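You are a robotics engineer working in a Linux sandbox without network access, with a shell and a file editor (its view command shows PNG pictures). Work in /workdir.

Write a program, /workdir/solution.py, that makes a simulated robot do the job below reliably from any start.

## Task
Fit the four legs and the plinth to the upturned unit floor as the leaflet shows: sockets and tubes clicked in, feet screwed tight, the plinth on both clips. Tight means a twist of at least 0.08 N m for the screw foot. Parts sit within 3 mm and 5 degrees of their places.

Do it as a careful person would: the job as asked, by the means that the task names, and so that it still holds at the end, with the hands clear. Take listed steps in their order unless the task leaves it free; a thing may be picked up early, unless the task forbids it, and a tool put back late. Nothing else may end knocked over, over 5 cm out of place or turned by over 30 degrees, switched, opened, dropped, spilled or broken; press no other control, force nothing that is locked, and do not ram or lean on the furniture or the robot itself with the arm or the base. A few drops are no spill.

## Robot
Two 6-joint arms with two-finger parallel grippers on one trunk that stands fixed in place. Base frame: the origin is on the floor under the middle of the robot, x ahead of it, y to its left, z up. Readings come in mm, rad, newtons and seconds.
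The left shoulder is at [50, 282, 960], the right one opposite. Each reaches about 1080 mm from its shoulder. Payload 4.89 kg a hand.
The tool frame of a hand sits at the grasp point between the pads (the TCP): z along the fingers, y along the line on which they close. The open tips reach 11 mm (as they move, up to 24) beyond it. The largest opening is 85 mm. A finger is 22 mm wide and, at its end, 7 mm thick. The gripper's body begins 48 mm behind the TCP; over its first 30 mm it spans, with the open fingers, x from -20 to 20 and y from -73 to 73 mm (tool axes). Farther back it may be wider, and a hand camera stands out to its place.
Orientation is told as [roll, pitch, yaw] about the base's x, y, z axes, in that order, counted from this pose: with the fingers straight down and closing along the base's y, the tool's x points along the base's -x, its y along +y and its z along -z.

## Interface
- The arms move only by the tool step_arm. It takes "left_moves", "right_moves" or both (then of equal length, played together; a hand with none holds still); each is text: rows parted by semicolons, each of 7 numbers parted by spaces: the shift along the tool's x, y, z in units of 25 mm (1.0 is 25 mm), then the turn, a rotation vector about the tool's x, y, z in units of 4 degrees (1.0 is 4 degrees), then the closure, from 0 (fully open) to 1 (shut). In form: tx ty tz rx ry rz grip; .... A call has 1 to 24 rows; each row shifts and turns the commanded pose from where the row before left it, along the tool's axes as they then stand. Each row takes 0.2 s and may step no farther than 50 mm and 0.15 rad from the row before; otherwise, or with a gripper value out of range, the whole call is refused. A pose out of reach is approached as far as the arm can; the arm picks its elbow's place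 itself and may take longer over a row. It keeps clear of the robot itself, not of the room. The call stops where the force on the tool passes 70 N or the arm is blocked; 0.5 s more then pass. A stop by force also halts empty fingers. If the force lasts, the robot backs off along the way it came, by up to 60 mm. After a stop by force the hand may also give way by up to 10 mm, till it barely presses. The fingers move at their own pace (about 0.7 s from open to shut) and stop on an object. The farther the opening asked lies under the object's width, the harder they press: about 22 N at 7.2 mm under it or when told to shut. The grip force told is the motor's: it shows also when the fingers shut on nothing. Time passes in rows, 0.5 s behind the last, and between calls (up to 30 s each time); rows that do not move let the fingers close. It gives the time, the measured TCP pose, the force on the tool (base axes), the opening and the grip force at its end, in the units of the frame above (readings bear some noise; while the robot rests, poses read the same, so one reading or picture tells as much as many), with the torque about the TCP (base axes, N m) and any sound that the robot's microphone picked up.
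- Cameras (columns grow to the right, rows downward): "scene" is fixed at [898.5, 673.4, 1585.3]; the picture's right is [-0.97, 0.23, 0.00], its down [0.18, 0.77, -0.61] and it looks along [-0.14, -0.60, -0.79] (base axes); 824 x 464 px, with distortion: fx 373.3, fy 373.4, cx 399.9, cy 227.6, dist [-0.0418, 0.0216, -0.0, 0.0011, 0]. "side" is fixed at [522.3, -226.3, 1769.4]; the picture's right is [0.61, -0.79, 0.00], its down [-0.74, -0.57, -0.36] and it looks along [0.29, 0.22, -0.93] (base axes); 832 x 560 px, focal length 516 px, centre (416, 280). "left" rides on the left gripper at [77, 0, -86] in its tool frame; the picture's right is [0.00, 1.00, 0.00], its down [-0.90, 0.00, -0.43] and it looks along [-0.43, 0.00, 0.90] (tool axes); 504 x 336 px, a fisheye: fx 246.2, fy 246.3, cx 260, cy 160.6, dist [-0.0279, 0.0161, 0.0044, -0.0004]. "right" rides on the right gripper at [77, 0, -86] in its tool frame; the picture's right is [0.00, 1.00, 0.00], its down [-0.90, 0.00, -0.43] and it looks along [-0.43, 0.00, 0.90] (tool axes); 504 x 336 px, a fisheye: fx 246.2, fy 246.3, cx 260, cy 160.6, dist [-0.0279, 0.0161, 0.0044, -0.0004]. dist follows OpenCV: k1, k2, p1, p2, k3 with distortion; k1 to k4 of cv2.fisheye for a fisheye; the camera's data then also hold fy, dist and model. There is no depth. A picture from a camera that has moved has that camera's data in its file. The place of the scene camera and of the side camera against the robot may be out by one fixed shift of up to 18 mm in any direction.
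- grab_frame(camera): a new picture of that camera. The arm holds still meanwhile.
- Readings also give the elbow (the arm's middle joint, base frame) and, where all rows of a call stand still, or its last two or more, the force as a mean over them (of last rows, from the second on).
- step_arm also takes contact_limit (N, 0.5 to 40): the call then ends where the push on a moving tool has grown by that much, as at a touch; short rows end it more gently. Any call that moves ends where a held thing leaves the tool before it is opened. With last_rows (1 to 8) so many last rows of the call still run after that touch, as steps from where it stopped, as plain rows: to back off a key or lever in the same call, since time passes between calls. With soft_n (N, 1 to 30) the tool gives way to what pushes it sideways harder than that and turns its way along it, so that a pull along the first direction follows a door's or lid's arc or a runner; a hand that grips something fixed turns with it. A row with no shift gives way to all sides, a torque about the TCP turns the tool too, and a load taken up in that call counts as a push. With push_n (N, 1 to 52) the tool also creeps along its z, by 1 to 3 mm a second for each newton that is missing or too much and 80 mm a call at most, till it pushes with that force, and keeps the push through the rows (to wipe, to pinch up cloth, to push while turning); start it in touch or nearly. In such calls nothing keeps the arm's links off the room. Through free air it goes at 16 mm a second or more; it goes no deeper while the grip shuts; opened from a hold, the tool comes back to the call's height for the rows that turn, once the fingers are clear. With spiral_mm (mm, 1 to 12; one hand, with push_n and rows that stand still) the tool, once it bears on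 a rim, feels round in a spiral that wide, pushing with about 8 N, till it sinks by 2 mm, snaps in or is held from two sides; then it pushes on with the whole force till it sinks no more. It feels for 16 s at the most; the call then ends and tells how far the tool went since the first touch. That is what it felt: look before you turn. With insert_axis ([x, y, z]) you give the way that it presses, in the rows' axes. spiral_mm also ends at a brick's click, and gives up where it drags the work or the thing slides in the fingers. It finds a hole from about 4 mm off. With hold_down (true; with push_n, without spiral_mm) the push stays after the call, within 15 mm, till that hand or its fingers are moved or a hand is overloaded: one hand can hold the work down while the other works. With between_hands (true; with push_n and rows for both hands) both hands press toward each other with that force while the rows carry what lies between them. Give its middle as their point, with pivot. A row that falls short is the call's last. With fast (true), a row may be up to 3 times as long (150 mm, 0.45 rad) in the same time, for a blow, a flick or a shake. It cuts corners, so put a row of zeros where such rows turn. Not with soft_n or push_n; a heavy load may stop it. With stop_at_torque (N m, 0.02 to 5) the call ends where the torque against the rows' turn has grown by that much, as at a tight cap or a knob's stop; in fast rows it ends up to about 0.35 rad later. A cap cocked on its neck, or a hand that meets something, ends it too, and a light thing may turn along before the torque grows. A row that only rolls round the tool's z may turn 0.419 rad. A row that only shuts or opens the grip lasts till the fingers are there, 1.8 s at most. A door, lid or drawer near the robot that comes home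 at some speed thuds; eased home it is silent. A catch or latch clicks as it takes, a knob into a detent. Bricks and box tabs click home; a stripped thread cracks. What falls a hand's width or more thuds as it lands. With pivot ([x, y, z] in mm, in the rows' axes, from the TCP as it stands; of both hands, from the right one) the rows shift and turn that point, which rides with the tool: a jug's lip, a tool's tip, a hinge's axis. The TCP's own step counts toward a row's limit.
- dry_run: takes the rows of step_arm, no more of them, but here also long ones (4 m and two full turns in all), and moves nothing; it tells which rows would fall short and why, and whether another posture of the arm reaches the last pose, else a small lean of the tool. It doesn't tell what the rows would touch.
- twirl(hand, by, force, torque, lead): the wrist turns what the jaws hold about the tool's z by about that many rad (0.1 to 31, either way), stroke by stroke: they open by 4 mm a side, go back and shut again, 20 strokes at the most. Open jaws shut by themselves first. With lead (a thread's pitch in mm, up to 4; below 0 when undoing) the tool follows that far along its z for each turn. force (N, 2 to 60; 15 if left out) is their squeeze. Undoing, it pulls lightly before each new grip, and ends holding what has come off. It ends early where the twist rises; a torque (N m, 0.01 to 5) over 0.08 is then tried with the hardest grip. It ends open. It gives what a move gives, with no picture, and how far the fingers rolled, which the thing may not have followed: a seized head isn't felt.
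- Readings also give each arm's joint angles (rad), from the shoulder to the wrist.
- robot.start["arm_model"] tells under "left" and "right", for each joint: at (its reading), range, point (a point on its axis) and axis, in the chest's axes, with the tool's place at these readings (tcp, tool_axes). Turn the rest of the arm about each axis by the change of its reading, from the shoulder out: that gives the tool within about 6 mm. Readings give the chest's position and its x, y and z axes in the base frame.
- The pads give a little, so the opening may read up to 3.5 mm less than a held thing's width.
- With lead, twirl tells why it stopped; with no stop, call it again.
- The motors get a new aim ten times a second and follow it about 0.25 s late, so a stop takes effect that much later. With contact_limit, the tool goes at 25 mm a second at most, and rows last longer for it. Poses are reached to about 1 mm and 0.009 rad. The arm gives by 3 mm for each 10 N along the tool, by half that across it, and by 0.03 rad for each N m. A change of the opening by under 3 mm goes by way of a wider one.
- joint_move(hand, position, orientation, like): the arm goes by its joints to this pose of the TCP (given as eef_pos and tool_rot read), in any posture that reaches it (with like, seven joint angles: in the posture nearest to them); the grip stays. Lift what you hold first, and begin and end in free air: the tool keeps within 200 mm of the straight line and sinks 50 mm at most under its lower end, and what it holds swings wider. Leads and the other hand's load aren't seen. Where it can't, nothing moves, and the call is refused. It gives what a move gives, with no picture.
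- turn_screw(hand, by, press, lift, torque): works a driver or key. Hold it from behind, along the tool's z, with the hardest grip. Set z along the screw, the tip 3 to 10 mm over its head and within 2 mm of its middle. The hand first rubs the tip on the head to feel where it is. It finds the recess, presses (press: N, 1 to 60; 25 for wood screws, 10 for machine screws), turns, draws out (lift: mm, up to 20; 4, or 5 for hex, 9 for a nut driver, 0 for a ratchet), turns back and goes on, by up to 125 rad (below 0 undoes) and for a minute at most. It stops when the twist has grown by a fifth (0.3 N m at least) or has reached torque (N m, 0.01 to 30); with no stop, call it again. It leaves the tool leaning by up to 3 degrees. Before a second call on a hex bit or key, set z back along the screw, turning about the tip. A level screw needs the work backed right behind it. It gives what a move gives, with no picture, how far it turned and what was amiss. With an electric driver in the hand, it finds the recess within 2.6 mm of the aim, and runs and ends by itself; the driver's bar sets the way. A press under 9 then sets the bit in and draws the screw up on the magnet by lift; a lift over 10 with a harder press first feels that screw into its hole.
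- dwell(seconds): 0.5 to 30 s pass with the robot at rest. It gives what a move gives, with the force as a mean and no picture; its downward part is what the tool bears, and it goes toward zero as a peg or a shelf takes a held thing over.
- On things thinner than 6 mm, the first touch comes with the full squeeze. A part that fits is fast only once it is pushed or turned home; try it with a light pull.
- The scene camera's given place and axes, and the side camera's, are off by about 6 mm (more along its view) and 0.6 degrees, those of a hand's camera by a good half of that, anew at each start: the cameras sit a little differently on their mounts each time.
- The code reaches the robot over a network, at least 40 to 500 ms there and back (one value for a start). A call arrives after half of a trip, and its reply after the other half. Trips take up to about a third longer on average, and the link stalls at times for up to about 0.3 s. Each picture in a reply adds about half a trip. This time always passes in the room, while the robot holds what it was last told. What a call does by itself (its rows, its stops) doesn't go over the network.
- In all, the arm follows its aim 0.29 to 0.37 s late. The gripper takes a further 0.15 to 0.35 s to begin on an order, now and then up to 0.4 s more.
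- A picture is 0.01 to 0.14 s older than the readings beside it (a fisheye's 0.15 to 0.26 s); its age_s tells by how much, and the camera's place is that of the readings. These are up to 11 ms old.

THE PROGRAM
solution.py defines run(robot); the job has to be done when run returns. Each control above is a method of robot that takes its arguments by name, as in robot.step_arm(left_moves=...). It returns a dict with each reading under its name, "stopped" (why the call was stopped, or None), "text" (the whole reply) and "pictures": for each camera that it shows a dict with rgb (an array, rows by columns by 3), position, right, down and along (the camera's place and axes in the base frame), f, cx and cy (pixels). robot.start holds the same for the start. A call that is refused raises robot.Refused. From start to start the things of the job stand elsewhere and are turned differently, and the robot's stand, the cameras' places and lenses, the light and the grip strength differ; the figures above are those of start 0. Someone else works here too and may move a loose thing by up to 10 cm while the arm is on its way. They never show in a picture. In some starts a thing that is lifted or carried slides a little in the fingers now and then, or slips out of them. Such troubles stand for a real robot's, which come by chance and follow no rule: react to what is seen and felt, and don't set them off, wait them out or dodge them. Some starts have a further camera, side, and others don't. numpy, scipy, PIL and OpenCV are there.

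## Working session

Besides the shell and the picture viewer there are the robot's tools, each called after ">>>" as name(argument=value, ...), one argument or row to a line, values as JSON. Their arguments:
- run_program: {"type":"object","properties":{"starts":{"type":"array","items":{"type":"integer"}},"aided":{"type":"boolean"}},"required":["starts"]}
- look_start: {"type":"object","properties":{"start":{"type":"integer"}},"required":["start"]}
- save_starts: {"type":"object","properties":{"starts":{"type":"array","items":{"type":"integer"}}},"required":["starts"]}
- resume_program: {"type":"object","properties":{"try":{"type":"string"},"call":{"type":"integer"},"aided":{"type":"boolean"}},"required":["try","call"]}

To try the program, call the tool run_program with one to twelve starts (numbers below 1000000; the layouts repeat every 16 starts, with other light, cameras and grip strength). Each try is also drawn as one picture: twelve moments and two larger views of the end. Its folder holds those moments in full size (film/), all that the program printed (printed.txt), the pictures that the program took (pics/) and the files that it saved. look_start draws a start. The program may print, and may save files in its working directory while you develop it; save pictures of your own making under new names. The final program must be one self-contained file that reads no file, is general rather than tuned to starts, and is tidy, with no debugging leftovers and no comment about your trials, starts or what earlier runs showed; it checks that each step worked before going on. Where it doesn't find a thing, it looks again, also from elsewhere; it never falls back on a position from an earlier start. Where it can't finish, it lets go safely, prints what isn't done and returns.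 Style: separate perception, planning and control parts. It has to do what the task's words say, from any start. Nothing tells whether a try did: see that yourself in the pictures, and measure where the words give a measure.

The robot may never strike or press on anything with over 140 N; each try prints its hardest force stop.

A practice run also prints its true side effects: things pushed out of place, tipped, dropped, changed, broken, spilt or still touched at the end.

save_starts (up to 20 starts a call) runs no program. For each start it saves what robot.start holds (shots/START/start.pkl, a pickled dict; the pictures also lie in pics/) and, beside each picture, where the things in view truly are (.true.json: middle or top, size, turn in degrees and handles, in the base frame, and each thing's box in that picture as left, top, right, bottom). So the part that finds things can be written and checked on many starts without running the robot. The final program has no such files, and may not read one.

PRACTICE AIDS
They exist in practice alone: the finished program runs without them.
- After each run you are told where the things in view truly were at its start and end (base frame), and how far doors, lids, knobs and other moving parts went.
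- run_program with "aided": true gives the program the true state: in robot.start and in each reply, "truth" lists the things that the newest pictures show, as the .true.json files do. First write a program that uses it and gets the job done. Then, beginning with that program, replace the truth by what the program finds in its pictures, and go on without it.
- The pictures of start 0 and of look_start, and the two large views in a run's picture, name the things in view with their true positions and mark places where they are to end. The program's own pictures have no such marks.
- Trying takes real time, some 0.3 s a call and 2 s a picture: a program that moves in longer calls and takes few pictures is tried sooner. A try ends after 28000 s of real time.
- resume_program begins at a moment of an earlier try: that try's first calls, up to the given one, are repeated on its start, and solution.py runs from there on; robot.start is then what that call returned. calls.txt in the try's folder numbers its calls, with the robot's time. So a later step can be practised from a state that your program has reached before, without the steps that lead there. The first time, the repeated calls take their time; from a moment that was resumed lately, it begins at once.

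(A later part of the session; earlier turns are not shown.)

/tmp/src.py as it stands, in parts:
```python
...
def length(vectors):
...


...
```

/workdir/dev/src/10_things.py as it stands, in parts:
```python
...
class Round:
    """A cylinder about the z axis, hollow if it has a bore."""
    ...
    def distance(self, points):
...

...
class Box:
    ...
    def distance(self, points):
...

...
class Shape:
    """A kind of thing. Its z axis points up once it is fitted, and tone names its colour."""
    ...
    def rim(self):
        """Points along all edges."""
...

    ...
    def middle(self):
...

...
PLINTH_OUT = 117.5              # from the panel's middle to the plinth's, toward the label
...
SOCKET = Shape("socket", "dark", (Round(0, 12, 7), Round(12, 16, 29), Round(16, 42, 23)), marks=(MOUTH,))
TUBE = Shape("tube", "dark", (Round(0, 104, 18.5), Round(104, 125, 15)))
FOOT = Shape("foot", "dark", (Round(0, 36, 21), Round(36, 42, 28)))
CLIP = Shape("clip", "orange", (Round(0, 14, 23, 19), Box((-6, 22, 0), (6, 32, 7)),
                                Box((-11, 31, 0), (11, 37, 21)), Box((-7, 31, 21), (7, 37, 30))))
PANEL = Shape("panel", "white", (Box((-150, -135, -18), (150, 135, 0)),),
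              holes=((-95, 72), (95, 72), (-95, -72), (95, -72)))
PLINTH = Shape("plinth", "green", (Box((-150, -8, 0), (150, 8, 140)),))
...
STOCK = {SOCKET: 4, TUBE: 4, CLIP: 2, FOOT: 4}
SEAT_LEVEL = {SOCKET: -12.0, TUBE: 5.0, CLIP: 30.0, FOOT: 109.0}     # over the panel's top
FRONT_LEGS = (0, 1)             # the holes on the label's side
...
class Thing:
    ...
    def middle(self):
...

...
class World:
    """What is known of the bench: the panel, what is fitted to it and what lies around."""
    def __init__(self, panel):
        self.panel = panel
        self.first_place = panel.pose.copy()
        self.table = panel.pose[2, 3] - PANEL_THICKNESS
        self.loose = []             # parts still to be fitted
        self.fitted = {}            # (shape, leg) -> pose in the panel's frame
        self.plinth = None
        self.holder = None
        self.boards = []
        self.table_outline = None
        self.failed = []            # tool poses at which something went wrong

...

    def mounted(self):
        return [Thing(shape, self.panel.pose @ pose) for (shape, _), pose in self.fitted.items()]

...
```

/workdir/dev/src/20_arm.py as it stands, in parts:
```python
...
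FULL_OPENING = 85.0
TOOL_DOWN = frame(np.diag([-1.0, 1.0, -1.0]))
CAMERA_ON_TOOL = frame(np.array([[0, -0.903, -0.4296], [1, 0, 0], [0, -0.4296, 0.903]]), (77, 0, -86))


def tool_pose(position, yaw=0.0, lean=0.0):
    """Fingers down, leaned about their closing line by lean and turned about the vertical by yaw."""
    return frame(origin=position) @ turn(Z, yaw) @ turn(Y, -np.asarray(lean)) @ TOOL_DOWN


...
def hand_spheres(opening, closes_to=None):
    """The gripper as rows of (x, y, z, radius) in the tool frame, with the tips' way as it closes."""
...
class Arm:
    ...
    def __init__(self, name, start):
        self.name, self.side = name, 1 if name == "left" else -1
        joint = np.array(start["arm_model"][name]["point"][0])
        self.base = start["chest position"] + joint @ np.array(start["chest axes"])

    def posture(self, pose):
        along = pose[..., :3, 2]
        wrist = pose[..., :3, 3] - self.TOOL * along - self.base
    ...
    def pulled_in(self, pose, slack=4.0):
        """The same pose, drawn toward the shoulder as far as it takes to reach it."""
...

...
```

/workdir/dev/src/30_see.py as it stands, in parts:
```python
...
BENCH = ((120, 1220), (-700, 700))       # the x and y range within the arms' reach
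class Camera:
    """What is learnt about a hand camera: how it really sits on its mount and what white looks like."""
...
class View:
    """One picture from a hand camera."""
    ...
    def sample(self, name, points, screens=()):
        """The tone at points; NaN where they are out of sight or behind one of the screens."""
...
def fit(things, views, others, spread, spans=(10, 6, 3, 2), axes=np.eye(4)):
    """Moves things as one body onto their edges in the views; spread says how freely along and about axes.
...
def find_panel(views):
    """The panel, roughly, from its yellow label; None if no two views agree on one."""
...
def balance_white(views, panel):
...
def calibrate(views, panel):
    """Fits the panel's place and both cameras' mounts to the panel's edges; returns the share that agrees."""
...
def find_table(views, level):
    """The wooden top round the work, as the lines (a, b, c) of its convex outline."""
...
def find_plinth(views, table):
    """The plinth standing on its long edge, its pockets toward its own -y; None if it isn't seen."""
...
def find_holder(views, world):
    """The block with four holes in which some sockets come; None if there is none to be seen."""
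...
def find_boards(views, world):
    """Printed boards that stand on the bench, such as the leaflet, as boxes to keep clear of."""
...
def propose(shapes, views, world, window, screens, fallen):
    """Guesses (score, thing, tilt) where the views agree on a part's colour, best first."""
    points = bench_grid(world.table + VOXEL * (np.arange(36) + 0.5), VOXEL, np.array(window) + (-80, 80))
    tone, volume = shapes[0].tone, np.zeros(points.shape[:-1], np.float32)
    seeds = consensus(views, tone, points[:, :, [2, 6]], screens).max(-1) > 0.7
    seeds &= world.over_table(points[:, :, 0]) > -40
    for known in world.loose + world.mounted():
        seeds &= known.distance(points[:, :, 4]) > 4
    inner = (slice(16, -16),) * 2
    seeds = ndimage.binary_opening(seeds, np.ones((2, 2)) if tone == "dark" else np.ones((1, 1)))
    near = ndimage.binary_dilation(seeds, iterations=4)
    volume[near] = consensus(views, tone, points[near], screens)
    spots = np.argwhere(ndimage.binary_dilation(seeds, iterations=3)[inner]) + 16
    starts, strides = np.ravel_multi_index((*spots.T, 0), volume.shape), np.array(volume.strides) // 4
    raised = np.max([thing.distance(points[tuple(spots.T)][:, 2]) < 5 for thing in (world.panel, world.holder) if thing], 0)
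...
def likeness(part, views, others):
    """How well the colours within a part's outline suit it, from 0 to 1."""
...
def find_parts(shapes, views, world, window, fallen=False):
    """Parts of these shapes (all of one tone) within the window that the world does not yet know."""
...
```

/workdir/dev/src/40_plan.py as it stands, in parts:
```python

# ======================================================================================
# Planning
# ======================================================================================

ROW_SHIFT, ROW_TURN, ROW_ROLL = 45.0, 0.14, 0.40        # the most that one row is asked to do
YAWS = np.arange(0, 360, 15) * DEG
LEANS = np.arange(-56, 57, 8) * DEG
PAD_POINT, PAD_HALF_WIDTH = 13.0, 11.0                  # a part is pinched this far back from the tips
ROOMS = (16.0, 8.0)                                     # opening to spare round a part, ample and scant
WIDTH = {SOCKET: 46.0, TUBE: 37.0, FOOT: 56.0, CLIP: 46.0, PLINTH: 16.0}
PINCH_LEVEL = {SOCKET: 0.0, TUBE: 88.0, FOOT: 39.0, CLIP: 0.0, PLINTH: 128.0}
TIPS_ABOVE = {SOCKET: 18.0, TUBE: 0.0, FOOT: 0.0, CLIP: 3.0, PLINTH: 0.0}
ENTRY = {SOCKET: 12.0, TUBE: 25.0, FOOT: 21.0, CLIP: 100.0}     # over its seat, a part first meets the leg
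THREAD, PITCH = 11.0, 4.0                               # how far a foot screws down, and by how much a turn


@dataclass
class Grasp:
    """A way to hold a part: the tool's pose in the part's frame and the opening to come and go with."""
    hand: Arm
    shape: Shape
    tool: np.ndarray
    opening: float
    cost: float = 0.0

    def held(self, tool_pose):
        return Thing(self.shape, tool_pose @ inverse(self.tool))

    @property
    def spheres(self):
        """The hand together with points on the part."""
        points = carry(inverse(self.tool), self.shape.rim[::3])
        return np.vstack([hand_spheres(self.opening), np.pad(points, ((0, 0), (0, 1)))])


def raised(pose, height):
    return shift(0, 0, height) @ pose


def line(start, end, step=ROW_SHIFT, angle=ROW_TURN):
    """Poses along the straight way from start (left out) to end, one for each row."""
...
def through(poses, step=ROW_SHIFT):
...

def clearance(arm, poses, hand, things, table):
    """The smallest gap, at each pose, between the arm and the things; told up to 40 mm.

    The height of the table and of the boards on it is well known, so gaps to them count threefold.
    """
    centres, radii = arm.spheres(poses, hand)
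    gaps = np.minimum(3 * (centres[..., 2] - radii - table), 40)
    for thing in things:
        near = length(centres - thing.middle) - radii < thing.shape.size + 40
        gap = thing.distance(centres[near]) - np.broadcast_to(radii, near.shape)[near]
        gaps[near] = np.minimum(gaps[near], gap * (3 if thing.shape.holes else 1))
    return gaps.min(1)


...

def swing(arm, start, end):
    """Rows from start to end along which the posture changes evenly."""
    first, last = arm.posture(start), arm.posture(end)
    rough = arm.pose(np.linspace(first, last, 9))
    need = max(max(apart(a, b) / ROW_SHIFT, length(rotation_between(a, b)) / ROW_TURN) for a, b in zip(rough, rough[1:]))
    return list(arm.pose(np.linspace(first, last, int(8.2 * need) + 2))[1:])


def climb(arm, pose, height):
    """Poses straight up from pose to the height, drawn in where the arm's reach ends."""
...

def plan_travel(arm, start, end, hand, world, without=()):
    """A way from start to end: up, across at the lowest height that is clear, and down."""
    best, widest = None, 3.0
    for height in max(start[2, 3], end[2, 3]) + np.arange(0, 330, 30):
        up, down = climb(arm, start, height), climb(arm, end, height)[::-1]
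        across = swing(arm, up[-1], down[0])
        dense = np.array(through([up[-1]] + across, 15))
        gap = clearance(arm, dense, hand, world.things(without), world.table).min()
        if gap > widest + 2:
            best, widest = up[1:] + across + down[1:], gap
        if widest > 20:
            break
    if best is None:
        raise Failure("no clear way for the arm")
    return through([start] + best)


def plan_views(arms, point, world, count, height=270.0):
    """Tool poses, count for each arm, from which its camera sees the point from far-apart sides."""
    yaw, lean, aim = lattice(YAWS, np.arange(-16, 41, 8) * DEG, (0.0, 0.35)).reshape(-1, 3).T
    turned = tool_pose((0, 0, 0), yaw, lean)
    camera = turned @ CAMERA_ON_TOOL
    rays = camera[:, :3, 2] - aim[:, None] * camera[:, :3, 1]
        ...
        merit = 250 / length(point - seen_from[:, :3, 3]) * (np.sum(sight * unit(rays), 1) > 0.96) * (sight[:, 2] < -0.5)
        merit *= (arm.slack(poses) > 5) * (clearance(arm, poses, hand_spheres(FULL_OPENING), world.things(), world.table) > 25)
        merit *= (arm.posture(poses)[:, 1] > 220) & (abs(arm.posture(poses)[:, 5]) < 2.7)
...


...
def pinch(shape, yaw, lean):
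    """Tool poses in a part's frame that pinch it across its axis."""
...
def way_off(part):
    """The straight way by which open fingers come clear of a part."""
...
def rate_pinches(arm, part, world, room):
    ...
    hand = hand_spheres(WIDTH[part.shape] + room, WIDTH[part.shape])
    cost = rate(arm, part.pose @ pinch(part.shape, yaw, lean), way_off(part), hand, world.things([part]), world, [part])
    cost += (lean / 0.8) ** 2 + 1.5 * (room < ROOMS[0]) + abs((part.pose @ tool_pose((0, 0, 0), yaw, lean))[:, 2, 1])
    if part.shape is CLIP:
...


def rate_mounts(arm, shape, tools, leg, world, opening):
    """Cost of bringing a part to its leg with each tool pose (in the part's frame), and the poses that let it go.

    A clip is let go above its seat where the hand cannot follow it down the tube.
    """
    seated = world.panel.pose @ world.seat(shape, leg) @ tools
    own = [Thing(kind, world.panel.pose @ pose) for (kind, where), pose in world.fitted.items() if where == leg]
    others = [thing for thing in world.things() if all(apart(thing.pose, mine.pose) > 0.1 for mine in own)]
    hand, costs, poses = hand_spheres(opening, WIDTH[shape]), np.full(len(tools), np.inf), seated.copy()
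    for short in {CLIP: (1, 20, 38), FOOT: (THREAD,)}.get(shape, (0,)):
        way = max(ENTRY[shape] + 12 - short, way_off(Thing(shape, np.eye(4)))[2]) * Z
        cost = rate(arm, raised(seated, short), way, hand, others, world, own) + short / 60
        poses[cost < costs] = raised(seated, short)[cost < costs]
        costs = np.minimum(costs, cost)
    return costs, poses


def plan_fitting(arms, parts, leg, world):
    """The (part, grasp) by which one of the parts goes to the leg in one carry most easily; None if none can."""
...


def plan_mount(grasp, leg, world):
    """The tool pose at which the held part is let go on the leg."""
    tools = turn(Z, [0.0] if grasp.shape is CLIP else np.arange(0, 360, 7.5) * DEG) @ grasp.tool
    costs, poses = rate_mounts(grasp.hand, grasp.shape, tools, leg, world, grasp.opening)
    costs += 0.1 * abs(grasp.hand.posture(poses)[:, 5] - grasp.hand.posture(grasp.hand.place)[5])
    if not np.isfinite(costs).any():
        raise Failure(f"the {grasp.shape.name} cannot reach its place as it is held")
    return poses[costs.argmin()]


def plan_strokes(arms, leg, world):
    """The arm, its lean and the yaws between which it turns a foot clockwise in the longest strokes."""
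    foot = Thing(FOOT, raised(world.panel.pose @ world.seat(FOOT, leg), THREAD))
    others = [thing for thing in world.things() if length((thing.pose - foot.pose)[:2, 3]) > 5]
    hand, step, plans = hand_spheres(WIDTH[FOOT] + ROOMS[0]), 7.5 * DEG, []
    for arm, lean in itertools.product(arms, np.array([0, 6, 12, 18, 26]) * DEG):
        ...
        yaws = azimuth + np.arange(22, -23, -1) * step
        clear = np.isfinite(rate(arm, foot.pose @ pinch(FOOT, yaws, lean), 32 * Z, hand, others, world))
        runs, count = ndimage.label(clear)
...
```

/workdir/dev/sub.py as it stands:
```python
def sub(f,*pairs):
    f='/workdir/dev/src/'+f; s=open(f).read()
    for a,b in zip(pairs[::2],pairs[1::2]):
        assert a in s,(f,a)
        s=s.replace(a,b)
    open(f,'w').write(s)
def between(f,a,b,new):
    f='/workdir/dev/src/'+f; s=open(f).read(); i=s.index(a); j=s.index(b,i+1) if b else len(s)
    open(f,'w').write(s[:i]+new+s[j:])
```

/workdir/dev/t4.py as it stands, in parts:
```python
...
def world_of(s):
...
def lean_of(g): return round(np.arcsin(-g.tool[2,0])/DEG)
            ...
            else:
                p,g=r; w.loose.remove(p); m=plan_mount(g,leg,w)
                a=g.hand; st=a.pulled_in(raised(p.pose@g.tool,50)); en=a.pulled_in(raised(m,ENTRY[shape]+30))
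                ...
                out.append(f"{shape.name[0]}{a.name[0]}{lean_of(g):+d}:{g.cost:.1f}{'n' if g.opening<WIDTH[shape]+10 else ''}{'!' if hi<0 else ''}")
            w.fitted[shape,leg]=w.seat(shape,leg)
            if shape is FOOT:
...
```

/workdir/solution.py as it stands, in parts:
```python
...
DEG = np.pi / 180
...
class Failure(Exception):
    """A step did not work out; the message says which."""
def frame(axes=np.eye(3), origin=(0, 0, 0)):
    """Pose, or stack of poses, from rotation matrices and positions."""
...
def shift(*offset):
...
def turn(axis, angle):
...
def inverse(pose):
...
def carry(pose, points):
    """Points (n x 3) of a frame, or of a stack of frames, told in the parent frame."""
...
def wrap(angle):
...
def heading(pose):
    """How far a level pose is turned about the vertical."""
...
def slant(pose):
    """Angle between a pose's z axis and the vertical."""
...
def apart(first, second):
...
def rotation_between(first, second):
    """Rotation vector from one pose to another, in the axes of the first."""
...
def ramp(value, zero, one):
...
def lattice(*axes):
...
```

```bash
cd /workdir; python - <<'E'
exec(open('/workdir/dev/sub.py').read())
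between('40_plan.py','def clearance(','def swing(','''def gaps_to(things, table, centres, radii):
    """The smallest gap between each set of spheres and the things or the table; told up to 40 mm.

    The heights of the table and of the flat boards on it are well known, so gaps to them count threefold.
    """
    gaps = np.minimum(3 * (centres[..., 2] - radii - table), 40)
    for thing in things:
        near = length(centres - thing.middle) - radii < thing.shape.size + 40
        gap = thing.distance(centres[near]) - np.broadcast_to(radii, near.shape)[near]
        gaps[near] = np.minimum(gaps[near], gap * (3 if thing.shape.holes else 1))
    return gaps.min(-1)


def clearance(arm, poses, hand, world, without=()):
    return gaps_to(world.things(without), world.table, *arm.spheres(poses, hand))


def rate(arm, poses, way, hand, world, part, touched):
    """What it costs to take or leave a part with the tool at each of the poses; infinite where it can't be done.

    The tool goes off by the straight way and then upward. It may come very near the touched things.
    """
    slack = np.minimum(arm.slack(poses), arm.slack(frame(origin=way) @ poses))
    gap, things = np.where(slack > 5, 40.0, 0.0), world.things(touched)
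    load = carry(part.pose, part.shape.rim[::4])
    for share, height in ((0, 0), (1, 0), (1, 50), (1, 120), (0.33, 0), (0.66, 0), (1, 25), (1, 85), (1, 160)):
        live = np.flatnonzero(gap > 2.5)
        if not len(live):
            break
        station = arm.pulled_in(frame(origin=share * way + height * Z) @ poses[live])
        spheres = arm.spheres(station, hand)
        gap[live] = np.minimum(gap[live], gaps_to(things, world.table, *spheres))
        gap[live] *= gaps_to(touched, world.table, *spheres) > 0.8
        if height:
            gap[live] *= gaps_to(things, world.table, load + (station - poses[live])[:, None, :3, 3], 0) > 0
    _, out, _, _, splay, roll = arm.posture(poses).T
    cost = ramp(slack, 45, 5) + 2.5 * ramp(gap, 16, 2.5) + (splay / 0.9) ** 2 + 0.3 * (roll / 3) ** 4 + out / 2000
    for failed in world.failed:
        alike = length(poses[:, :3, :3] - failed[:3, :3]).max(1) < 0.45
        cost += 2.0 * alike * (length(poses[:, :3, 3] - failed[:3, 3]) < 25)
    return np.where(gap > 2.5, cost, np.inf)


''')
sub('40_plan.py','def plan_travel(arm, start, end, hand, world, without=()):','def plan_travel(arm, start, end, hand, world):',
'clearance(arm, dense, hand, world.things(without), world.table).min()','clearance(arm, dense, hand, world).min()',
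'hand_spheres(FULL_OPENING), world.things(), world.table)','hand_spheres(FULL_OPENING), world)',
'way_off(part), hand, world.things([part]), world, [part])','way_off(part), hand, world, part, [part])',
'cost += (lean / 0.8) ** 2 + 1.5','cost += (lean / 0.9) ** 2 + 0.4 * abs(lean) + 1.5',
'''    others = [thing for thing in world.things() if length((thing.pose - foot.pose)[:2, 3]) > 5]
''','','32 * Z, hand, others, world))','32 * Z, hand, world, foot, world.leg(leg)))')
between('40_plan.py','def rate_mounts(','def plan_fitting(','''def rate_mounts(arm, shape, tools, leg, world, opening):
    """Cost of bringing a part to its leg with each tool pose (in the part's frame), and how far short it is let go.

    A foot is let go on top of its thread, and a clip as far down the tube as the hand can follow it.
    """
    hand, heights, costs = hand_spheres(opening, WIDTH[shape]), {CLIP: (1, 20, 38), FOOT: (THREAD,)}.get(shape, (0,)), []
    for height in heights:
        part = Thing(shape, raised(world.panel.pose @ world.seat(shape, leg), height))
        way = max(ENTRY[shape] + 12 - height, way_off(part)[2]) * Z
        costs.append(rate(arm, part.pose @ tools, way, hand, world, part, world.leg(leg)) + height / 60)
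    return np.min(costs, 0), np.take(heights, np.argmin(costs, 0))


''')
between('40_plan.py','def plan_mount(','def plan_strokes(','''def plan_mount(grasp, leg, world):
    """The pose, in the panel's frame, in which the held part is let go on the leg."""
    arm, seat = grasp.hand, world.seat(grasp.shape, leg)
    spins = turn(Z, [0.0] if grasp.shape is CLIP else np.arange(0, 360, 7.5) * DEG)
    costs, heights = rate_mounts(arm, grasp.shape, spins @ grasp.tool, leg, world, grasp.opening)
    costs += 0.1 * abs(arm.posture(world.panel.pose @ seat @ spins @ grasp.tool) - arm.posture(arm.place))[:, 5]
    if not np.isfinite(costs).any():
        raise Failure(f"the {grasp.shape.name} cannot reach its place as it is held")
    return raised(seat, heights[costs.argmin()]) @ spins[costs.argmin()]


''')
open('/workdir/dev/src/40_plan.py','a').write('''

# ---- the plinth

PLINTH_SEAT = shift(0, PLINTH_OUT, 0)
PLINTH_READY = shift(0, PLINTH_OUT + 8, 31)     # clear of the tongues, the pockets just above them
PLINTH_RUN_IN = 300.0                           # it comes in lengthways, in front of the legs


def plinth_pinches():
    offset, yaw, lean = lattice((-20, -10, 0, 10, 20), (0, np.pi), np.arange(-52, 53, 4) * DEG).reshape(-1, 3).T
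    return shift(offset, 0, 0) @ pinch(PLINTH, yaw, lean), abs(offset) / 25 + (lean / 0.9) ** 2 + 0.4 * abs(lean)


def plan_plinth(arms, world):
    """The grasp that takes the plinth from where it stands onto the clips; None if there is none."""
    (tools, effort), plinth, plans = plinth_pinches(), world.plinth, []
    seated = Thing(PLINTH, world.panel.pose @ PLINTH_SEAT)
    opening = WIDTH[PLINTH] + ROOMS[0]
    hand = hand_spheres(opening, WIDTH[PLINTH])
    for arm in arms:
        cost = effort + rate(arm, plinth.pose @ tools, way_off(plinth), hand, world, plinth, [plinth])
        way = (world.panel.pose @ PLINTH_READY - seated.pose)[:3, 3]
        cost += rate(arm, seated.pose @ tools, way, hand, world, Thing(PLINTH, raised(seated.pose, 200)), [plinth])
        plans.append(Grasp(arm, PLINTH, tools[cost.argmin()], opening, cost.min()))
    return min((plan for plan in plans if np.isfinite(plan.cost)), key=lambda plan: plan.cost, default=None)


def plan_run_in(grasp, world):
    """Tool poses along which the held plinth comes in front of the legs, from whichever side is clearer."""
    ways = []
    for side in (-1, 1):
        poses = world.panel.pose @ shift(np.linspace(side * PLINTH_RUN_IN, 0, 16), 0, 0) @ PLINTH_READY @ grasp.tool
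        poses = np.concatenate([raised(poses, np.linspace(12, 0, 16))[:-1], poses[-1:]])
        room = clearance(grasp.hand, poses, grasp.spheres, world).min()
        ways.append((min(room, grasp.hand.slack(poses).min()) + grasp.hand.slack(poses[0]) / 1000, poses))
    room, poses = max(ways, key=lambda way: way[0])
    if room < 1:
        raise Failure("no clear way for the plinth to the legs")
    return list(poses)
''')
sub('10_things.py','''        self.fitted = {}            # (shape, leg) -> pose in the panel's frame
''','''        self.fitted = {}            # (shape, leg) -> part
''','''        self.boards = []
''','''        self.boards = []
        self.busy_arm = []          # an arm that holds something still while the other moves
''')
between('10_things.py','    def mounted(self)',None,'''    def fit(self, shape, leg, pose):
        self.fitted[shape, leg] = Thing(shape, self.panel.pose @ pose)

    def leg(self, leg):
        return [part for (_, where), part in self.fitted.items() if where == leg]

    def move_panel(self, motion):
        for thing in (self.panel, *self.fitted.values()):
            thing.pose = motion @ thing.pose

    def things(self, without=()):
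        everything = [self.panel, self.holder, self.plinth, *self.boards, *self.busy_arm, *self.loose, *self.fitted.values()]
        return [thing for thing in everything if thing is not None and thing not in without]
''')
sub('30_see.py','world.loose + world.mounted()','(*world.loose, *world.fitted.values())')
sub('20_arm.py','''    def spheres(self''','''    def bulk(self, pose):
        """The hand and the arm behind it as things to keep clear of."""
        centres, _ = self.spheres(pose[None], np.zeros((0, 4)))
        link = Shape("arm", "dark", (Round(-50, 50, 50),))
        return [Thing(HAND, pose)] + [Thing(link, shift(*centre)) for centre in centres[0]]

    def spheres(self''','''def tool_pose(''','''HAND = Shape("hand", "dark", (Box((-14, -24, -48), (14, 24, 24)), Box((-22, -72, -95), (22, 72, -35)),
                              Box((-62, -32, -135), (104, 32, -78)), Round(-250, -90, 45)))


def tool_pose(''','''(77, 0, -86))


HAND''','''(77, 0, -86))
HAND''')
open('/workdir/dev/src/30_see.py','a').write('''

# ---- second looks

def around(place, reach):
    return tuple((middle - reach, middle + reach) for middle in place[:2])


def share_in_view(thing, view, others):
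    screens = [other for other in others if not other.shape.holes]
    return np.isfinite(view.sample("r", carry(thing.pose, thing.shape.rim[::5]), screens)).mean()


def follow_part(part, view, world):
    """Refines a loose part's place with a new view; False if the view doesn't have it there."""
    others = world.things([part])
    if share_in_view(part, view, others) < 0.3:
        return True
    moved, agreement = fit([part], [view], others, (6, 6, 0, 0, 0, 0.2), (7, 4, 3, 2))
    now = Thing(part.shape, moved @ part.pose)
    if agreement < 0.4 or likeness(now, [view], others) < 0.5 or length(now.middle - part.middle) > 6:
        return False
    if length(now.middle - part.middle) > 3:
        part.pose, part.views = now.pose, []
    part.views = [view] + part.views[:7]
    tilt = 0.1 if slant(part.pose) > 5 * DEG and len(part.views) > 1 else 0
    part.pose = fit([part], part.views, others, (3, 3, 1, tilt, tilt, 0.1), (3, 2))[0] @ part.pose
    return True


def gone_parts(view, world, place, reach):
    """The loose parts near a place that this view ought to show but doesn't."""
    near = [part for part in world.loose if length((part.middle - place)[:2]) < reach]
    return [part for part in near if share_in_view(part, view, world.things([part])) > 0.7
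            and likeness(part, [view], world.things([part])) < 0.3]


def follow_panel(views, world, screens=()):
    """Refines the place of the panel and of what is on it; False if the views don't have it there."""
    others = world.things([world.panel]) + list(screens)
    moved, agreement = fit([world.panel], views, others, (4, 4, 0, 0, 0, 0.02), (8, 5, 3, 2))
    if agreement > 0.5:
        world.move_panel(moved)
    return agreement > 0.5


def follow_held(part, tool, views, others):
    """A held part's pose once it is fitted to the views, allowing for a slide between the pads."""
    moved, agreement = fit([part], views, others, (3, 0.3, 3, 0.005, 0.08, 0.005), (7, 4, 3, 2), tool)
    return moved @ part.pose if agreement > 0.4 else part.pose
''')
open('/workdir/dev/src/50_control.py','w').write('''

# ======================================================================================
# Control
# ======================================================================================

ROWS_PER_CALL = 24
SQUEEZE = 12.0                  # the fingers are told this much less than a part's width


class Slipped(Failure):
    """What the hand held has left it."""


class Link:
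    """The robot, its latest readings and what it has heard since the last motion began."""

    def __init__(self, robot):
        self.robot, self.reading, self.heard = robot, robot.start, ""

    def play(self, paths, rest=0, **options):
        """Takes each hand along its poses, a row for each; returns whether a stop in the options ended it."""
        count = max(map(len, paths.values())) + rest
        rows = {hand.name + "_moves": hand.rows(path, count) for hand, path in paths.items()}
        self.heard = ""
        for first in range(0, count, ROWS_PER_CALL):
            moves = {name: "; ".join(texts[first:first + ROWS_PER_CALL]) for name, texts in rows.items()}
            try:
                self.reading = self.robot.step_arm(**moves, **options)
            except self.robot.Refused as refusal:
                raise Failure(f"a move was refused: {refusal}") from refusal
            self.heard += str(self.reading.get("heard") or "")
            reason = self.reading["stopped"]
            if reason and "left the tool" in reason:
                raise Slipped("the part slipped out of the fingers")
            if reason and not options:
                raise Failure(f"a move was stopped: {reason}")
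            if reason:
                return True
        return False


class Hand(Arm):
    """One arm with its gripper and its camera."""

    def __init__(self, name, link):
        super().__init__(name, link.reading)
        self.link, self.camera, self.closure = link, Camera(), 0.0
        self.grasp = None           # how it holds a part, while it does

    def read(self, name):
        return np.array(self.link.reading[f"{self.name}_{name}"], float)

    @property
    def place(self):
        return frame(Rotation.from_euler("xyz", self.read("tool_rot")).as_matrix(), self.read("eef_pos")) @ TOOL_DOWN

    @property
    def opening(self):
        return float(self.read("width"))

    @property
    def load(self):
        return self.grasp.held(self.place)

    def rows(self, path, count):
        poses = [self.place] + list(path)
        poses += poses[-1:] * (count + 1 - len(poses))
        steps = [(*(inverse(a) @ b)[:3, 3] / 25, *rotation_between(a, b) / (4 * DEG), self.closure)
                 for a, b in zip(poses, poses[1:])]
        return [" ".join(f"{number:.4f}" for number in step) for step in steps]

    def follow(self, path, rest=0, **options):
        return self.link.play({self: path}, rest, **options)

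    def move(self, pose, step=ROW_SHIFT, rest=0, **options):
        return self.follow(line(self.place, pose, step), rest, **options)

    def arrive(self, pose, within=1.2):
        """Makes up for what a longer move has left over, and comes to rest."""
        for _ in range(3):
            self.move(pose, 15, rest=1)
            if apart(self.place, pose) < within:
                return
        if apart(self.place, pose) > 3 * within:
            raise Failure(f"the {self.name} hand falls short")

    def feel(self, pose, limit=6.0):
        """Moves slowly toward the pose; returns whether it touched something on the way."""
        return self.move(pose, 10, contact_limit=limit)

    def press(self, force, spiral):
        """Presses down with the force, feeling round for the hole."""
        down = [round(float(number), 3) for number in -self.place[2, :3]]
        self.follow([], rest=2, push_n=force, spiral_mm=spiral, insert_axis=down)

    def set_opening(self, opening):
        """Sets what the fingers are told in all rows from now on."""
        self.closure = float(np.clip(1 - opening / FULL_OPENING, 0, 1))

    def grip(self, opening):
        self.set_opening(opening)
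        self.follow([], rest=1)

    def holds(self, shape):
        return -6 < self.opening - WIDTH[shape] < 3

    def look(self):
        picture = self.link.robot.grab_frame(camera=self.name)["pictures"][self.name]
        return View(picture, self.camera, self.opening)
''')
open('/workdir/dev/src/60_job.py','w').write('''

SWEEP_HEIGHT = 1090.0
# Stations of the left hand as (x, y, yaw, lean); the right hand mirrors them.
SWEEP = ((330, 300, 0, 0), (560, 180, 0, 0), (730, 430, 0, 0), (870, 220, 0, 14), (860, 400, -90, 0),
         (600, 200, -90, 0), (400, 500, -60, 0))
PARKING = (450, 520)
OVER_PARTS = 175.0              # at this height over the table the fingers clear all loose parts
TIGHT = 0.08                    # N m


class Fitter:
    """Does the job step by step, and checks each step."""

    def __init__(self, robot):
        self.link = Link(robot)
        self.hands = [Hand(name, self.link) for name in ("left", "right")]
        self.world = None
        self.tight = set()

    # ---- getting about

    def park(self, hand):
        spot = tool_pose((PARKING[0], PARKING[1] * hand.side, SWEEP_HEIGHT))
        if apart(hand.place, spot) > 30:
            hand.follow(plan_travel(hand, hand.place, spot, hand_spheres(FULL_OPENING), self.world))

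    def travel(self, hand, goal, exact=True):
        """Takes a hand to the goal, the other arm out of the way unless it holds something."""
        other = self.hands[hand is self.hands[0]]
        if other.grasp is None:
            self.park(other)
        spheres = hand.grasp.spheres if hand.grasp else hand_spheres(FULL_OPENING * (1 - hand.closure))
        hand.follow(plan_travel(hand, hand.place, goal, spheres, self.world), rest=0 if exact else 3)
        if exact:
            hand.arrive(goal)

    def look_at(self, point, count, hands=None, height=270.0):
        """Pictures of a point from several sides, count from each hand."""
        views = []
        for hand, pose in plan_views(hands or self.hands, point, self.world, count, height):
            hand.set_opening(FULL_OPENING)
            self.travel(hand, pose, exact=False)
            views.append(hand.look())
        return views

    # ---- finding things

    def sweep(self, aside=0.0):
        """Pictures of the whole bench from above."""
        views = []
        for hand in self.hands:
            hand.set_opening(FULL_OPENING)
        self.link.play({hand: through([hand.place] + climb(hand, hand.place, SWEEP_HEIGHT)) for hand in self.hands})
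        for x, y, yaw, lean in SWEEP:
            goals = [tool_pose((x - aside, (y + aside) * hand.side, SWEEP_HEIGHT), yaw * DEG * hand.side, lean * DEG)
                     for hand in self.hands]
            self.link.play({hand: line(hand.place, goal) for hand, goal in zip(self.hands, goals)}, rest=3)
            views += [hand.look() for hand in self.hands]
        return views

    def survey(self):
        views = self.sweep()
        panel = find_panel(views)
        if panel is None:
            views += self.sweep(aside=70)
            panel = find_panel(views)
        if panel is None:
            raise Failure("the panel is not to be seen")
        balance_white(views, panel)
        world = self.world = World(panel)
        views += self.look_at(panel.pose[:3, 3], 3, height=340)
        if calibrate(views, panel) < 0.6:
            raise Failure("the panel's edges cannot be made out")
        world = self.world = World(panel)
        world.table_outline = find_table(views, world.table)
        world.plinth = find_plinth(views, world.table)
        world.boards = find_boards(views, world)
        self.add_parts(views, BENCH, fallen=False)
        world.holder = find_holder(views, world)

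    def missing(self, shape):
        known = self.world.loose + list(self.world.fitted.values()) + [hand.grasp for hand in self.hands if hand.grasp]
        return STOCK[shape] - sum(part.shape is shape for part in known)

    def add_parts(self, views, window, fallen=True):
        for shapes in ((SOCKET, TUBE, FOOT), (CLIP,)):
            shapes = [shape for shape in shapes if self.missing(shape) > 0]
            for part in find_parts(shapes, views, self.world, window, fallen) if shapes else ():
                if self.missing(part.shape) > 0:
                    self.world.loose.append(part)

    def look_again(self, place):
        """Finds anew the parts round a place, and those that have gone from there."""
        world = self.world
        views = self.look_at(np.array([*place[:2], world.table + 30]), 3)
        world.loose = [part for part in world.loose if length((part.middle - place)[:2]) > 130]
        self.add_parts(views, around(place, 220))

    # ---- one part

    def confirm(self, hand, part):
        view = hand.look()
        if not follow_part(part, view, self.world) or gone_parts(view, self.world, part.middle, 120):
            raise Failure(f"things round the {part.shape.name} are no longer as they were")

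    def pick(self, part, grasp):
        hand, world = grasp.hand, self.world
        hand.set_opening(grasp.opening)
        outside = frame(origin=way_off(part)) @ part.pose @ grasp.tool
        descent = climb(hand, outside, world.table + OVER_PARTS)[::-1]
        self.travel(hand, descent[0])
        self.confirm(hand, part)
        if len(descent) > 1:
            hand.follow(through(descent, 20))
            hand.arrive(frame(origin=way_off(part)) @ part.pose @ grasp.tool)
            self.confirm(hand, part)
        hand.arrive(frame(origin=way_off(part)) @ part.pose @ grasp.tool)
        if hand.feel(part.pose @ grasp.tool):
            raise Failure(f"the fingers met something on their way to the {part.shape.name}")
        hand.arrive(part.pose @ grasp.tool)
        self.confirm(hand, part)
        hand.grip(WIDTH[part.shape] - SQUEEZE)
        if not hand.holds(part.shape):
            raise Failure(f"the fingers did not close on the {part.shape.name}")
        world.loose.remove(part)
        hand.grasp = grasp
        hand.move(raised(hand.place, length(way_off(part))), 10)

    def bring(self, hand, leg):
        """Takes the held part to just over its leg; returns where it is to be let go, in the panel's frame."""
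        grasp, world = hand.grasp, self.world
        target = plan_mount(grasp, leg, world)
        mouth = shift(0, 0, SEAT_LEVEL[grasp.shape] + ENTRY[grasp.shape] - target[2, 3]) @ target
        self.travel(hand, hand.pulled_in(raised(world.panel.pose @ mouth, 22) @ grasp.tool))
        view = hand.look()
        if not follow_panel([view], world, [hand.load]):
            raise Failure("the panel is not where it was")
        grasp.tool = inverse(follow_held(hand.load, hand.place, [view], world.things())) @ hand.place
        hand.arrive(raised(world.panel.pose @ mouth, 7) @ grasp.tool, 0.8)
        return target

    def let_go(self, hand):
        grasp, part = hand.grasp, hand.load
        hand.grip(grasp.opening)
        hand.grasp = None
        outside = raised(hand.place, max(part.top - hand.place[2, 3] + 40, 40))
        hand.follow(through(climb(hand, hand.place, outside[2, 3]), 15), rest=3)

    def mount(self, hand, leg):
        shape, world = hand.grasp.shape, self.world
        target = self.bring(hand, leg)
        goal = world.panel.pose @ target @ hand.grasp.tool
        if shape is CLIP:
            if hand.feel(goal, 8):
                hand.press(6, 4)
        else:
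            hand.press(7 if shape is FOOT else 25, 5)
            if shape is not FOOT and "snap" not in self.link.heard:
                raise Failure(f"the {shape.name} did not click in")
        if hand.place[2, 3] - goal[2, 3] > 4:
            raise Failure(f"the {shape.name} did not go down to its place")
        world.fit(shape, leg, target)
        self.let_go(hand)
        if shape is CLIP:
            world.fit(shape, leg, world.seat(shape, leg))

    def recover(self, hand):
        place = hand.place[:3, 3]
        self.world.failed.append(hand.place)
        hand.grip(min(hand.opening + 16, FULL_OPENING))
        hand.grasp = None
        hand.follow(through(climb(hand, hand.place, hand.place[2, 3] + 70), 15))
        self.look_again(place)

    def fit_part(self, shape, leg):
        for _ in range(4):
            parts = [part for part in self.world.loose if part.shape is shape]
            plan = parts and plan_fitting(self.hands, parts, leg, self.world)
            if not plan:
                break
            hand = plan[1].hand
            try:
                self.pick(*plan)
                self.mount(hand, leg)
                return
            except Failure as trouble:
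                print(f"{trouble}; looking again")
                self.recover(hand)
        raise Failure(f"a {shape.name} could not be fitted")

    # ---- the feet

    def screw(self, leg):
        world = self.world
        hand, lean, first, last = plan_strokes(self.hands, leg, world)
        opening, height = WIDTH[FOOT] + ROOMS[0], THREAD

        def at(yaw, level):
            return raised(world.panel.pose @ world.seat(FOOT, leg), level) @ pinch(FOOT, yaw, lean)

        def arc(start, end, step):
            return np.linspace(start, end, int(abs(end - start) / step) + 2)[1:]

        step = ROW_TURN if lean else ROW_ROLL - 0.03
        hand.set_opening(opening)
        self.travel(hand, at(first, height + 32))
        if hand.feel(at(first, height)):
            raise Failure("the fingers met something on their way to a foot")
        turned = 0.0
        while turned < 10 * np.pi:
            hand.arrive(at(first, height))
            hand.grip(WIDTH[FOOT] - SQUEEZE)
            yaws, roll = arc(first, last, step), hand.posture(hand.place)[5]
            levels = np.maximum(height - 0.7 - PITCH * (first - yaws) / (2 * np.pi), -0.7)
            stopped = hand.follow(list(at(yaws, levels)), stop_at_torque=TIGHT)
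            stroke = abs(hand.posture(hand.place)[5] - roll)
            turned += stroke
            height = max(THREAD - PITCH * turned / (2 * np.pi), 0)
            note('stroke', leg, round(turned / 6.283, 2), stopped, hand.read('moment'), hand.read('wrist_force'))
            hand.grip(opening)
            if stopped and height < 3:
                break
            hand.follow(list(at(arc(first - stroke, first, step), height)))
        world.fit(FOOT, leg, world.seat(FOOT, leg))
        hand.follow(through(climb(hand, hand.place, hand.place[2, 3] + 45), 15))

    def legs_in_order(self, shape):
        legs = FRONT_LEGS if shape is CLIP else range(4)
        return sorted(legs, key=lambda leg: -(self.world.panel.pose @ self.world.seat(shape, leg))[0, 3])

    def assemble(self):
        self.survey()
        for shape in (SOCKET, TUBE, CLIP, FOOT):
            for leg in self.legs_in_order(shape):
                self.fit_part(shape, leg)
                if shape is FOOT:
                    self.screw(leg)


def run(robot):
    try:
        Fitter(robot).assemble()
    except Failure as trouble:
        print(f"Not done: {trouble}")
''')
E
cat > dev/hooks.py <<'E'


# ---------------- dev hooks
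import pickle as _pk, time as _tm, traceback as _tb
np.set_printoptions(precision=2, suppress=True, linewidth=200)
_log = open('log.txt', 'w'); _S = {'truth': {}, 'calls': 0, 't': 0}
def note(*a):
    print(f"[{_S['calls']} t{_S['t']:.0f}]", *a, file=_log, flush=True)
class _Spy:
    def __init__(s, r): s.r = r; s.Refused = r.Refused; s.start = r.start
    def __getattr__(s, n):
        f = getattr(s.r, n)
        def g(**k):
            out = f(**k); _S['calls'] += 1; _S['t'] = out.get('t', _S['t'])
            if out.get('truth') and n == 'grab_frame': _S['truth'] = out['truth']
            if out.get('stopped') or out.get('heard') or 'out of reach' in out.get('text', ''):
                note('  !', str(out.get('stopped'))[:90], '|', out.get('heard'), '| REACH' * ('out of reach' in out['text']))
            return out
        return g
def _err(part):
    c = carry(part.pose, np.array([[0, 7, 15.]]))[0] if part.shape is CLIP else part.middle
    ts = [t for t in _S['truth'] if t['name'].split()[-1] == part.shape.name]
    if not ts: return f'{part.shape.name} at {c.round()} T{slant(part.pose)/DEG:.0f}'
    t = min(ts, key=lambda t: length(c - t['centre']))
    y = f" dyaw{wrap(heading(part.pose) - t['yaw'] * DEG) / DEG:.1f}" if part.shape in (CLIP, PANEL, PLINTH) else ''
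    return f"{part.shape.name} {c.round()} err{(c - t['centre']).round(1)} T{slant(part.pose)/DEG:.0f}/{t['tilt']}{y}"
def _wrap(owner, name, after=None, before=None):
    f = owner[name] if isinstance(owner, dict) else getattr(owner, name)
    def g(*a, **k):
        if before: before(*a, **k)
        out = f(*a, **k)
        if after: after(out, *a, **k)
        return out
    if isinstance(owner, dict): owner[name] = g
    else: setattr(owner, name, g)
G = globals()
_wrap(Fitter, 'survey', lambda o, s: note('survey', _err(s.world.panel), len(s.world.loose), [_err(p) for p in s.world.loose if p.merit < .55]))
_wrap(Fitter, 'pick', before=lambda s, p, g: note('PICK', p.shape.name, p.middle.round(), f'T{slant(p.pose)/DEG:.0f}', g.hand.name, 'lean', round(np.arcsin(-g.tool[2, 0]) / DEG), 'cost', round(g.cost, 1), 'open', g.opening))
_wrap(G, 'follow_part', lambda o, p, v, w: note('  see', o, _err(p)))
_wrap(G, 'follow_panel', lambda o, v, w, *a: note('  panel', o, _err(w.panel)))
_wrap(G, 'follow_held', lambda o, p, t, *a: note('  held', _err(Thing(p.shape, o)), 'moved', (inverse(t) @ o - inverse(t) @ p.pose)[:3, 3].round(1), (rotation_between(p.pose, o) / DEG).round(1)))
_wrap(Hand, 'press', lambda o, h, *a: note('  press', h.place[:3, 3].round(1), h.read('wrist_force'), h.opening, h.link.reading['text'].split('\n')[0][-130:]))
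_wrap(Fitter, 'look_again', lambda o, s, p: note('  again', [_err(p) for p in s.world.loose], [s.missing(k) for k in STOCK]))
def _clips(o, s, *a):
    _S['truth'] = s.hands[0].link.robot.grab_frame(camera='scene').get('truth') or []
    note('  true', [(t['name'][-4:], t['centre'], t['yaw'], t['tilt']) for t in _S['truth'] if t['name'][-4:] in ('clip', 'foot', 'anel') and t['centre'][2] > 760])
_wrap(Fitter, 'screw', _clips, lambda *a: _clips(0, *a))
_run, _print = run, print
def print(*a, **k):
    if not k: note('SAYS', *a)
    _print(*a, **k)
def run(robot):
    try: _run(_Spy(robot))
    except Exception: note(_tb.format_exc()); raise
    note('END')
E
cat > dev/mk.sh <<'E'
cd /workdir; cat dev/src/*.py $@ > solution.py; python -m pyflakes solution.py 2>/dev/null; python -c "import ast;ast.parse(open('solution.py').read())"
E
sed -i 's/w.fitted\[shape,leg\]=w.seat(shape,leg)/w.fit(shape,leg,w.seat(shape,leg))/; s/m=plan_mount(g,leg,w)/m=w.panel.pose@plan_mount(g,leg,w)@g.tool/' dev/t4.py; python dev/t4.py 1 3; bash dev/mk.sh dev/hooks.py; cat > /tmp/a.py <<'E'
exec(open('/workdir/dev/t4.py').read().split("if __name__")[0])
for s in (0,1,9):
    w,arms=world_of(s)
    for pt,h in ((w.panel.pose[:3,3],340),(np.array([1100,230,750.]),270),(np.array([700,-300,750.]),270)):
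        print(s,[(a.name[0],*[int(x) for x in (p@CAMERA_ON_TOOL)[:3,3]-pt],int(a.posture(p)[5]/DEG)) for a,p in plan_views(arms,pt,w,3,h)])
    g=plan_plinth(arms,w); print(g and (g.cost,lean_of(g)))
E
python /tmp/a.py
```

```text
1 13s sl+8:0.6 sl+8:0.6 sl+8:0.6 sl+8:0.7 tl+8:0.8 tl+0:0.7 tl+8:0.8 tl+8:0.7 cr+8:2.0 cr+16:2.5 fr+0:0.7 (r0,330) fl+0:0.9 (l0,330) fr+0:0.7 (r0,330) fr+0:0.8 (l0,330)
3 12s sl+8:0.7 sl+0:0.6 sl+0:0.6 sr+48:2.1 tl+16:0.8 tl+0:0.7 tl+8:0.8 tl+16:0.8 cr+8:2.5 cr-16:3.1 fr+0:0.7 (r0,330) fr+8:0.8 (l0,330) fr+0:0.7 (r0,330) fr+8:0.8 (l0,330)
0 [('l', -100, -162, 367, -118), ('l', -267, 71, 352, 0), ('l', 38, 92, 381, 142), ('r', 54, -338, 336, -109), ('r', -478, -276, 352, -12), ('r', -103, 4, 406, 82)]
0 [('l', -220, -178, 256, -56), ('l', -183, 43, 287, 12), ('l', -136, 230, 256, 69), ('r', -181, -418, 272, -66), ('r', -238, -309, 287, -42), ('r', -351, -56, 256, 27)]
0 [('l', -266, -75, 256, -88), ('l', -86, 86, 301, 4), ('l', 99, 244, 256, 101), ('r', 31, -118, 301, -114), ('r', -133, -231, 256, -92), ('r', 106, 61, 301, 153)]
None
1 [('l', -38, -145, 367, -140), ('l', -185, 106, 367, 8), ('l', 106, 82, 367, 152), ('r', 106, -82, 367, -152), ('r', 159, -302, 336, -130), ('r', -303, -175, 336, -11)]
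1 [('l', -219, -178, 256, -56), ('l', -183, 43, 287, 12), ('l', -136, 230, 256, 69), ('r', -181, -418, 271, -66), ('r', -238, -308, 287, -42), ('r', -351, -56, 256, 27)]
1 [('l', -266, -75, 256, -88), ('l', -86, 86, 301, 4), ('l', 99, 244, 256, 101), ('r', 86, -86, 301, -142), ('r', -69, -257, 256, -110), ('r', -86, -86, 301, -51)]
(np.float64(0.8117536030578594), 12)
9 [('l', -37, -130, 367, -146), ('l', -151, 151, 367, 18), ('l', 135, 82, 367, 146), ('r', 205, -244, 336, -146), ('r', -267, -71, 352, 6), ('r', -21, 37, 406, 76)]
9 [('l', -199, -104, 272, -36), ('l', -184, 222, 301, 68), ('l', -137, -23, 343, 125), ('r', -181, -418, 272, -66), ('r', -215, -253, 256, -37), ('r', -411, -110, 272, 14)]
9 [('l', -266, -75, 256, -88), ('l', -86, 86, 301, 4), ('l', 99, 244, 256, 101), ('r', 61, -106, 301, -128), ('r', -69, -257, 256, -110), ('r', 106, 61, 301, 153)]
None
```

```bash
cd /workdir; python - <<'E'
exec(open('/workdir/dev/sub.py').read())
sub('10_things.py','''        self.busy_arm = []          # an arm that holds something still while the other moves
''','',' *self.busy_arm,','')
sub('20_arm.py','''@ np.array(start["chest axes"])
''','''@ np.array(start["chest axes"])
        self.parking = tool_pose((450, 520 * self.side, 1090))
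        self.partner = []           # the other arm, as it stands while this one works
''')
sub('40_plan.py','gaps_to(world.things(without), world.table','gaps_to(world.things(without) + arm.partner, world.table','world.things(touched)\n','world.things(touched) + arm.partner\n')
sub('60_job.py','PARKING = (450, 520)\n','','''        self.tight = set()
''','''        self.tight = set()
        for hand in self.hands:
            self.other(hand).partner = hand.bulk(hand.parking)
''')
between('60_job.py','    def park(','        spheres = hand.grasp','''    def other(self, hand):
        return self.hands[hand is self.hands[0]]

    def park(self, hand):
        if apart(hand.place, hand.parking) > 30:
            hand.follow(plan_travel(hand, hand.place, hand.parking, hand_spheres(FULL_OPENING), self.world))

    def travel(self, hand, goal, exact=True):
        """Takes a hand to the goal, the other arm out of the way unless it holds something."""
        other = self.other(hand)
        if other.grasp is None:
            self.park(other)
        hand.partner = other.bulk(other.place if other.grasp else other.parking)
''')
E
bash dev/mk.sh dev/hooks.py
```

```text
(no output)
```

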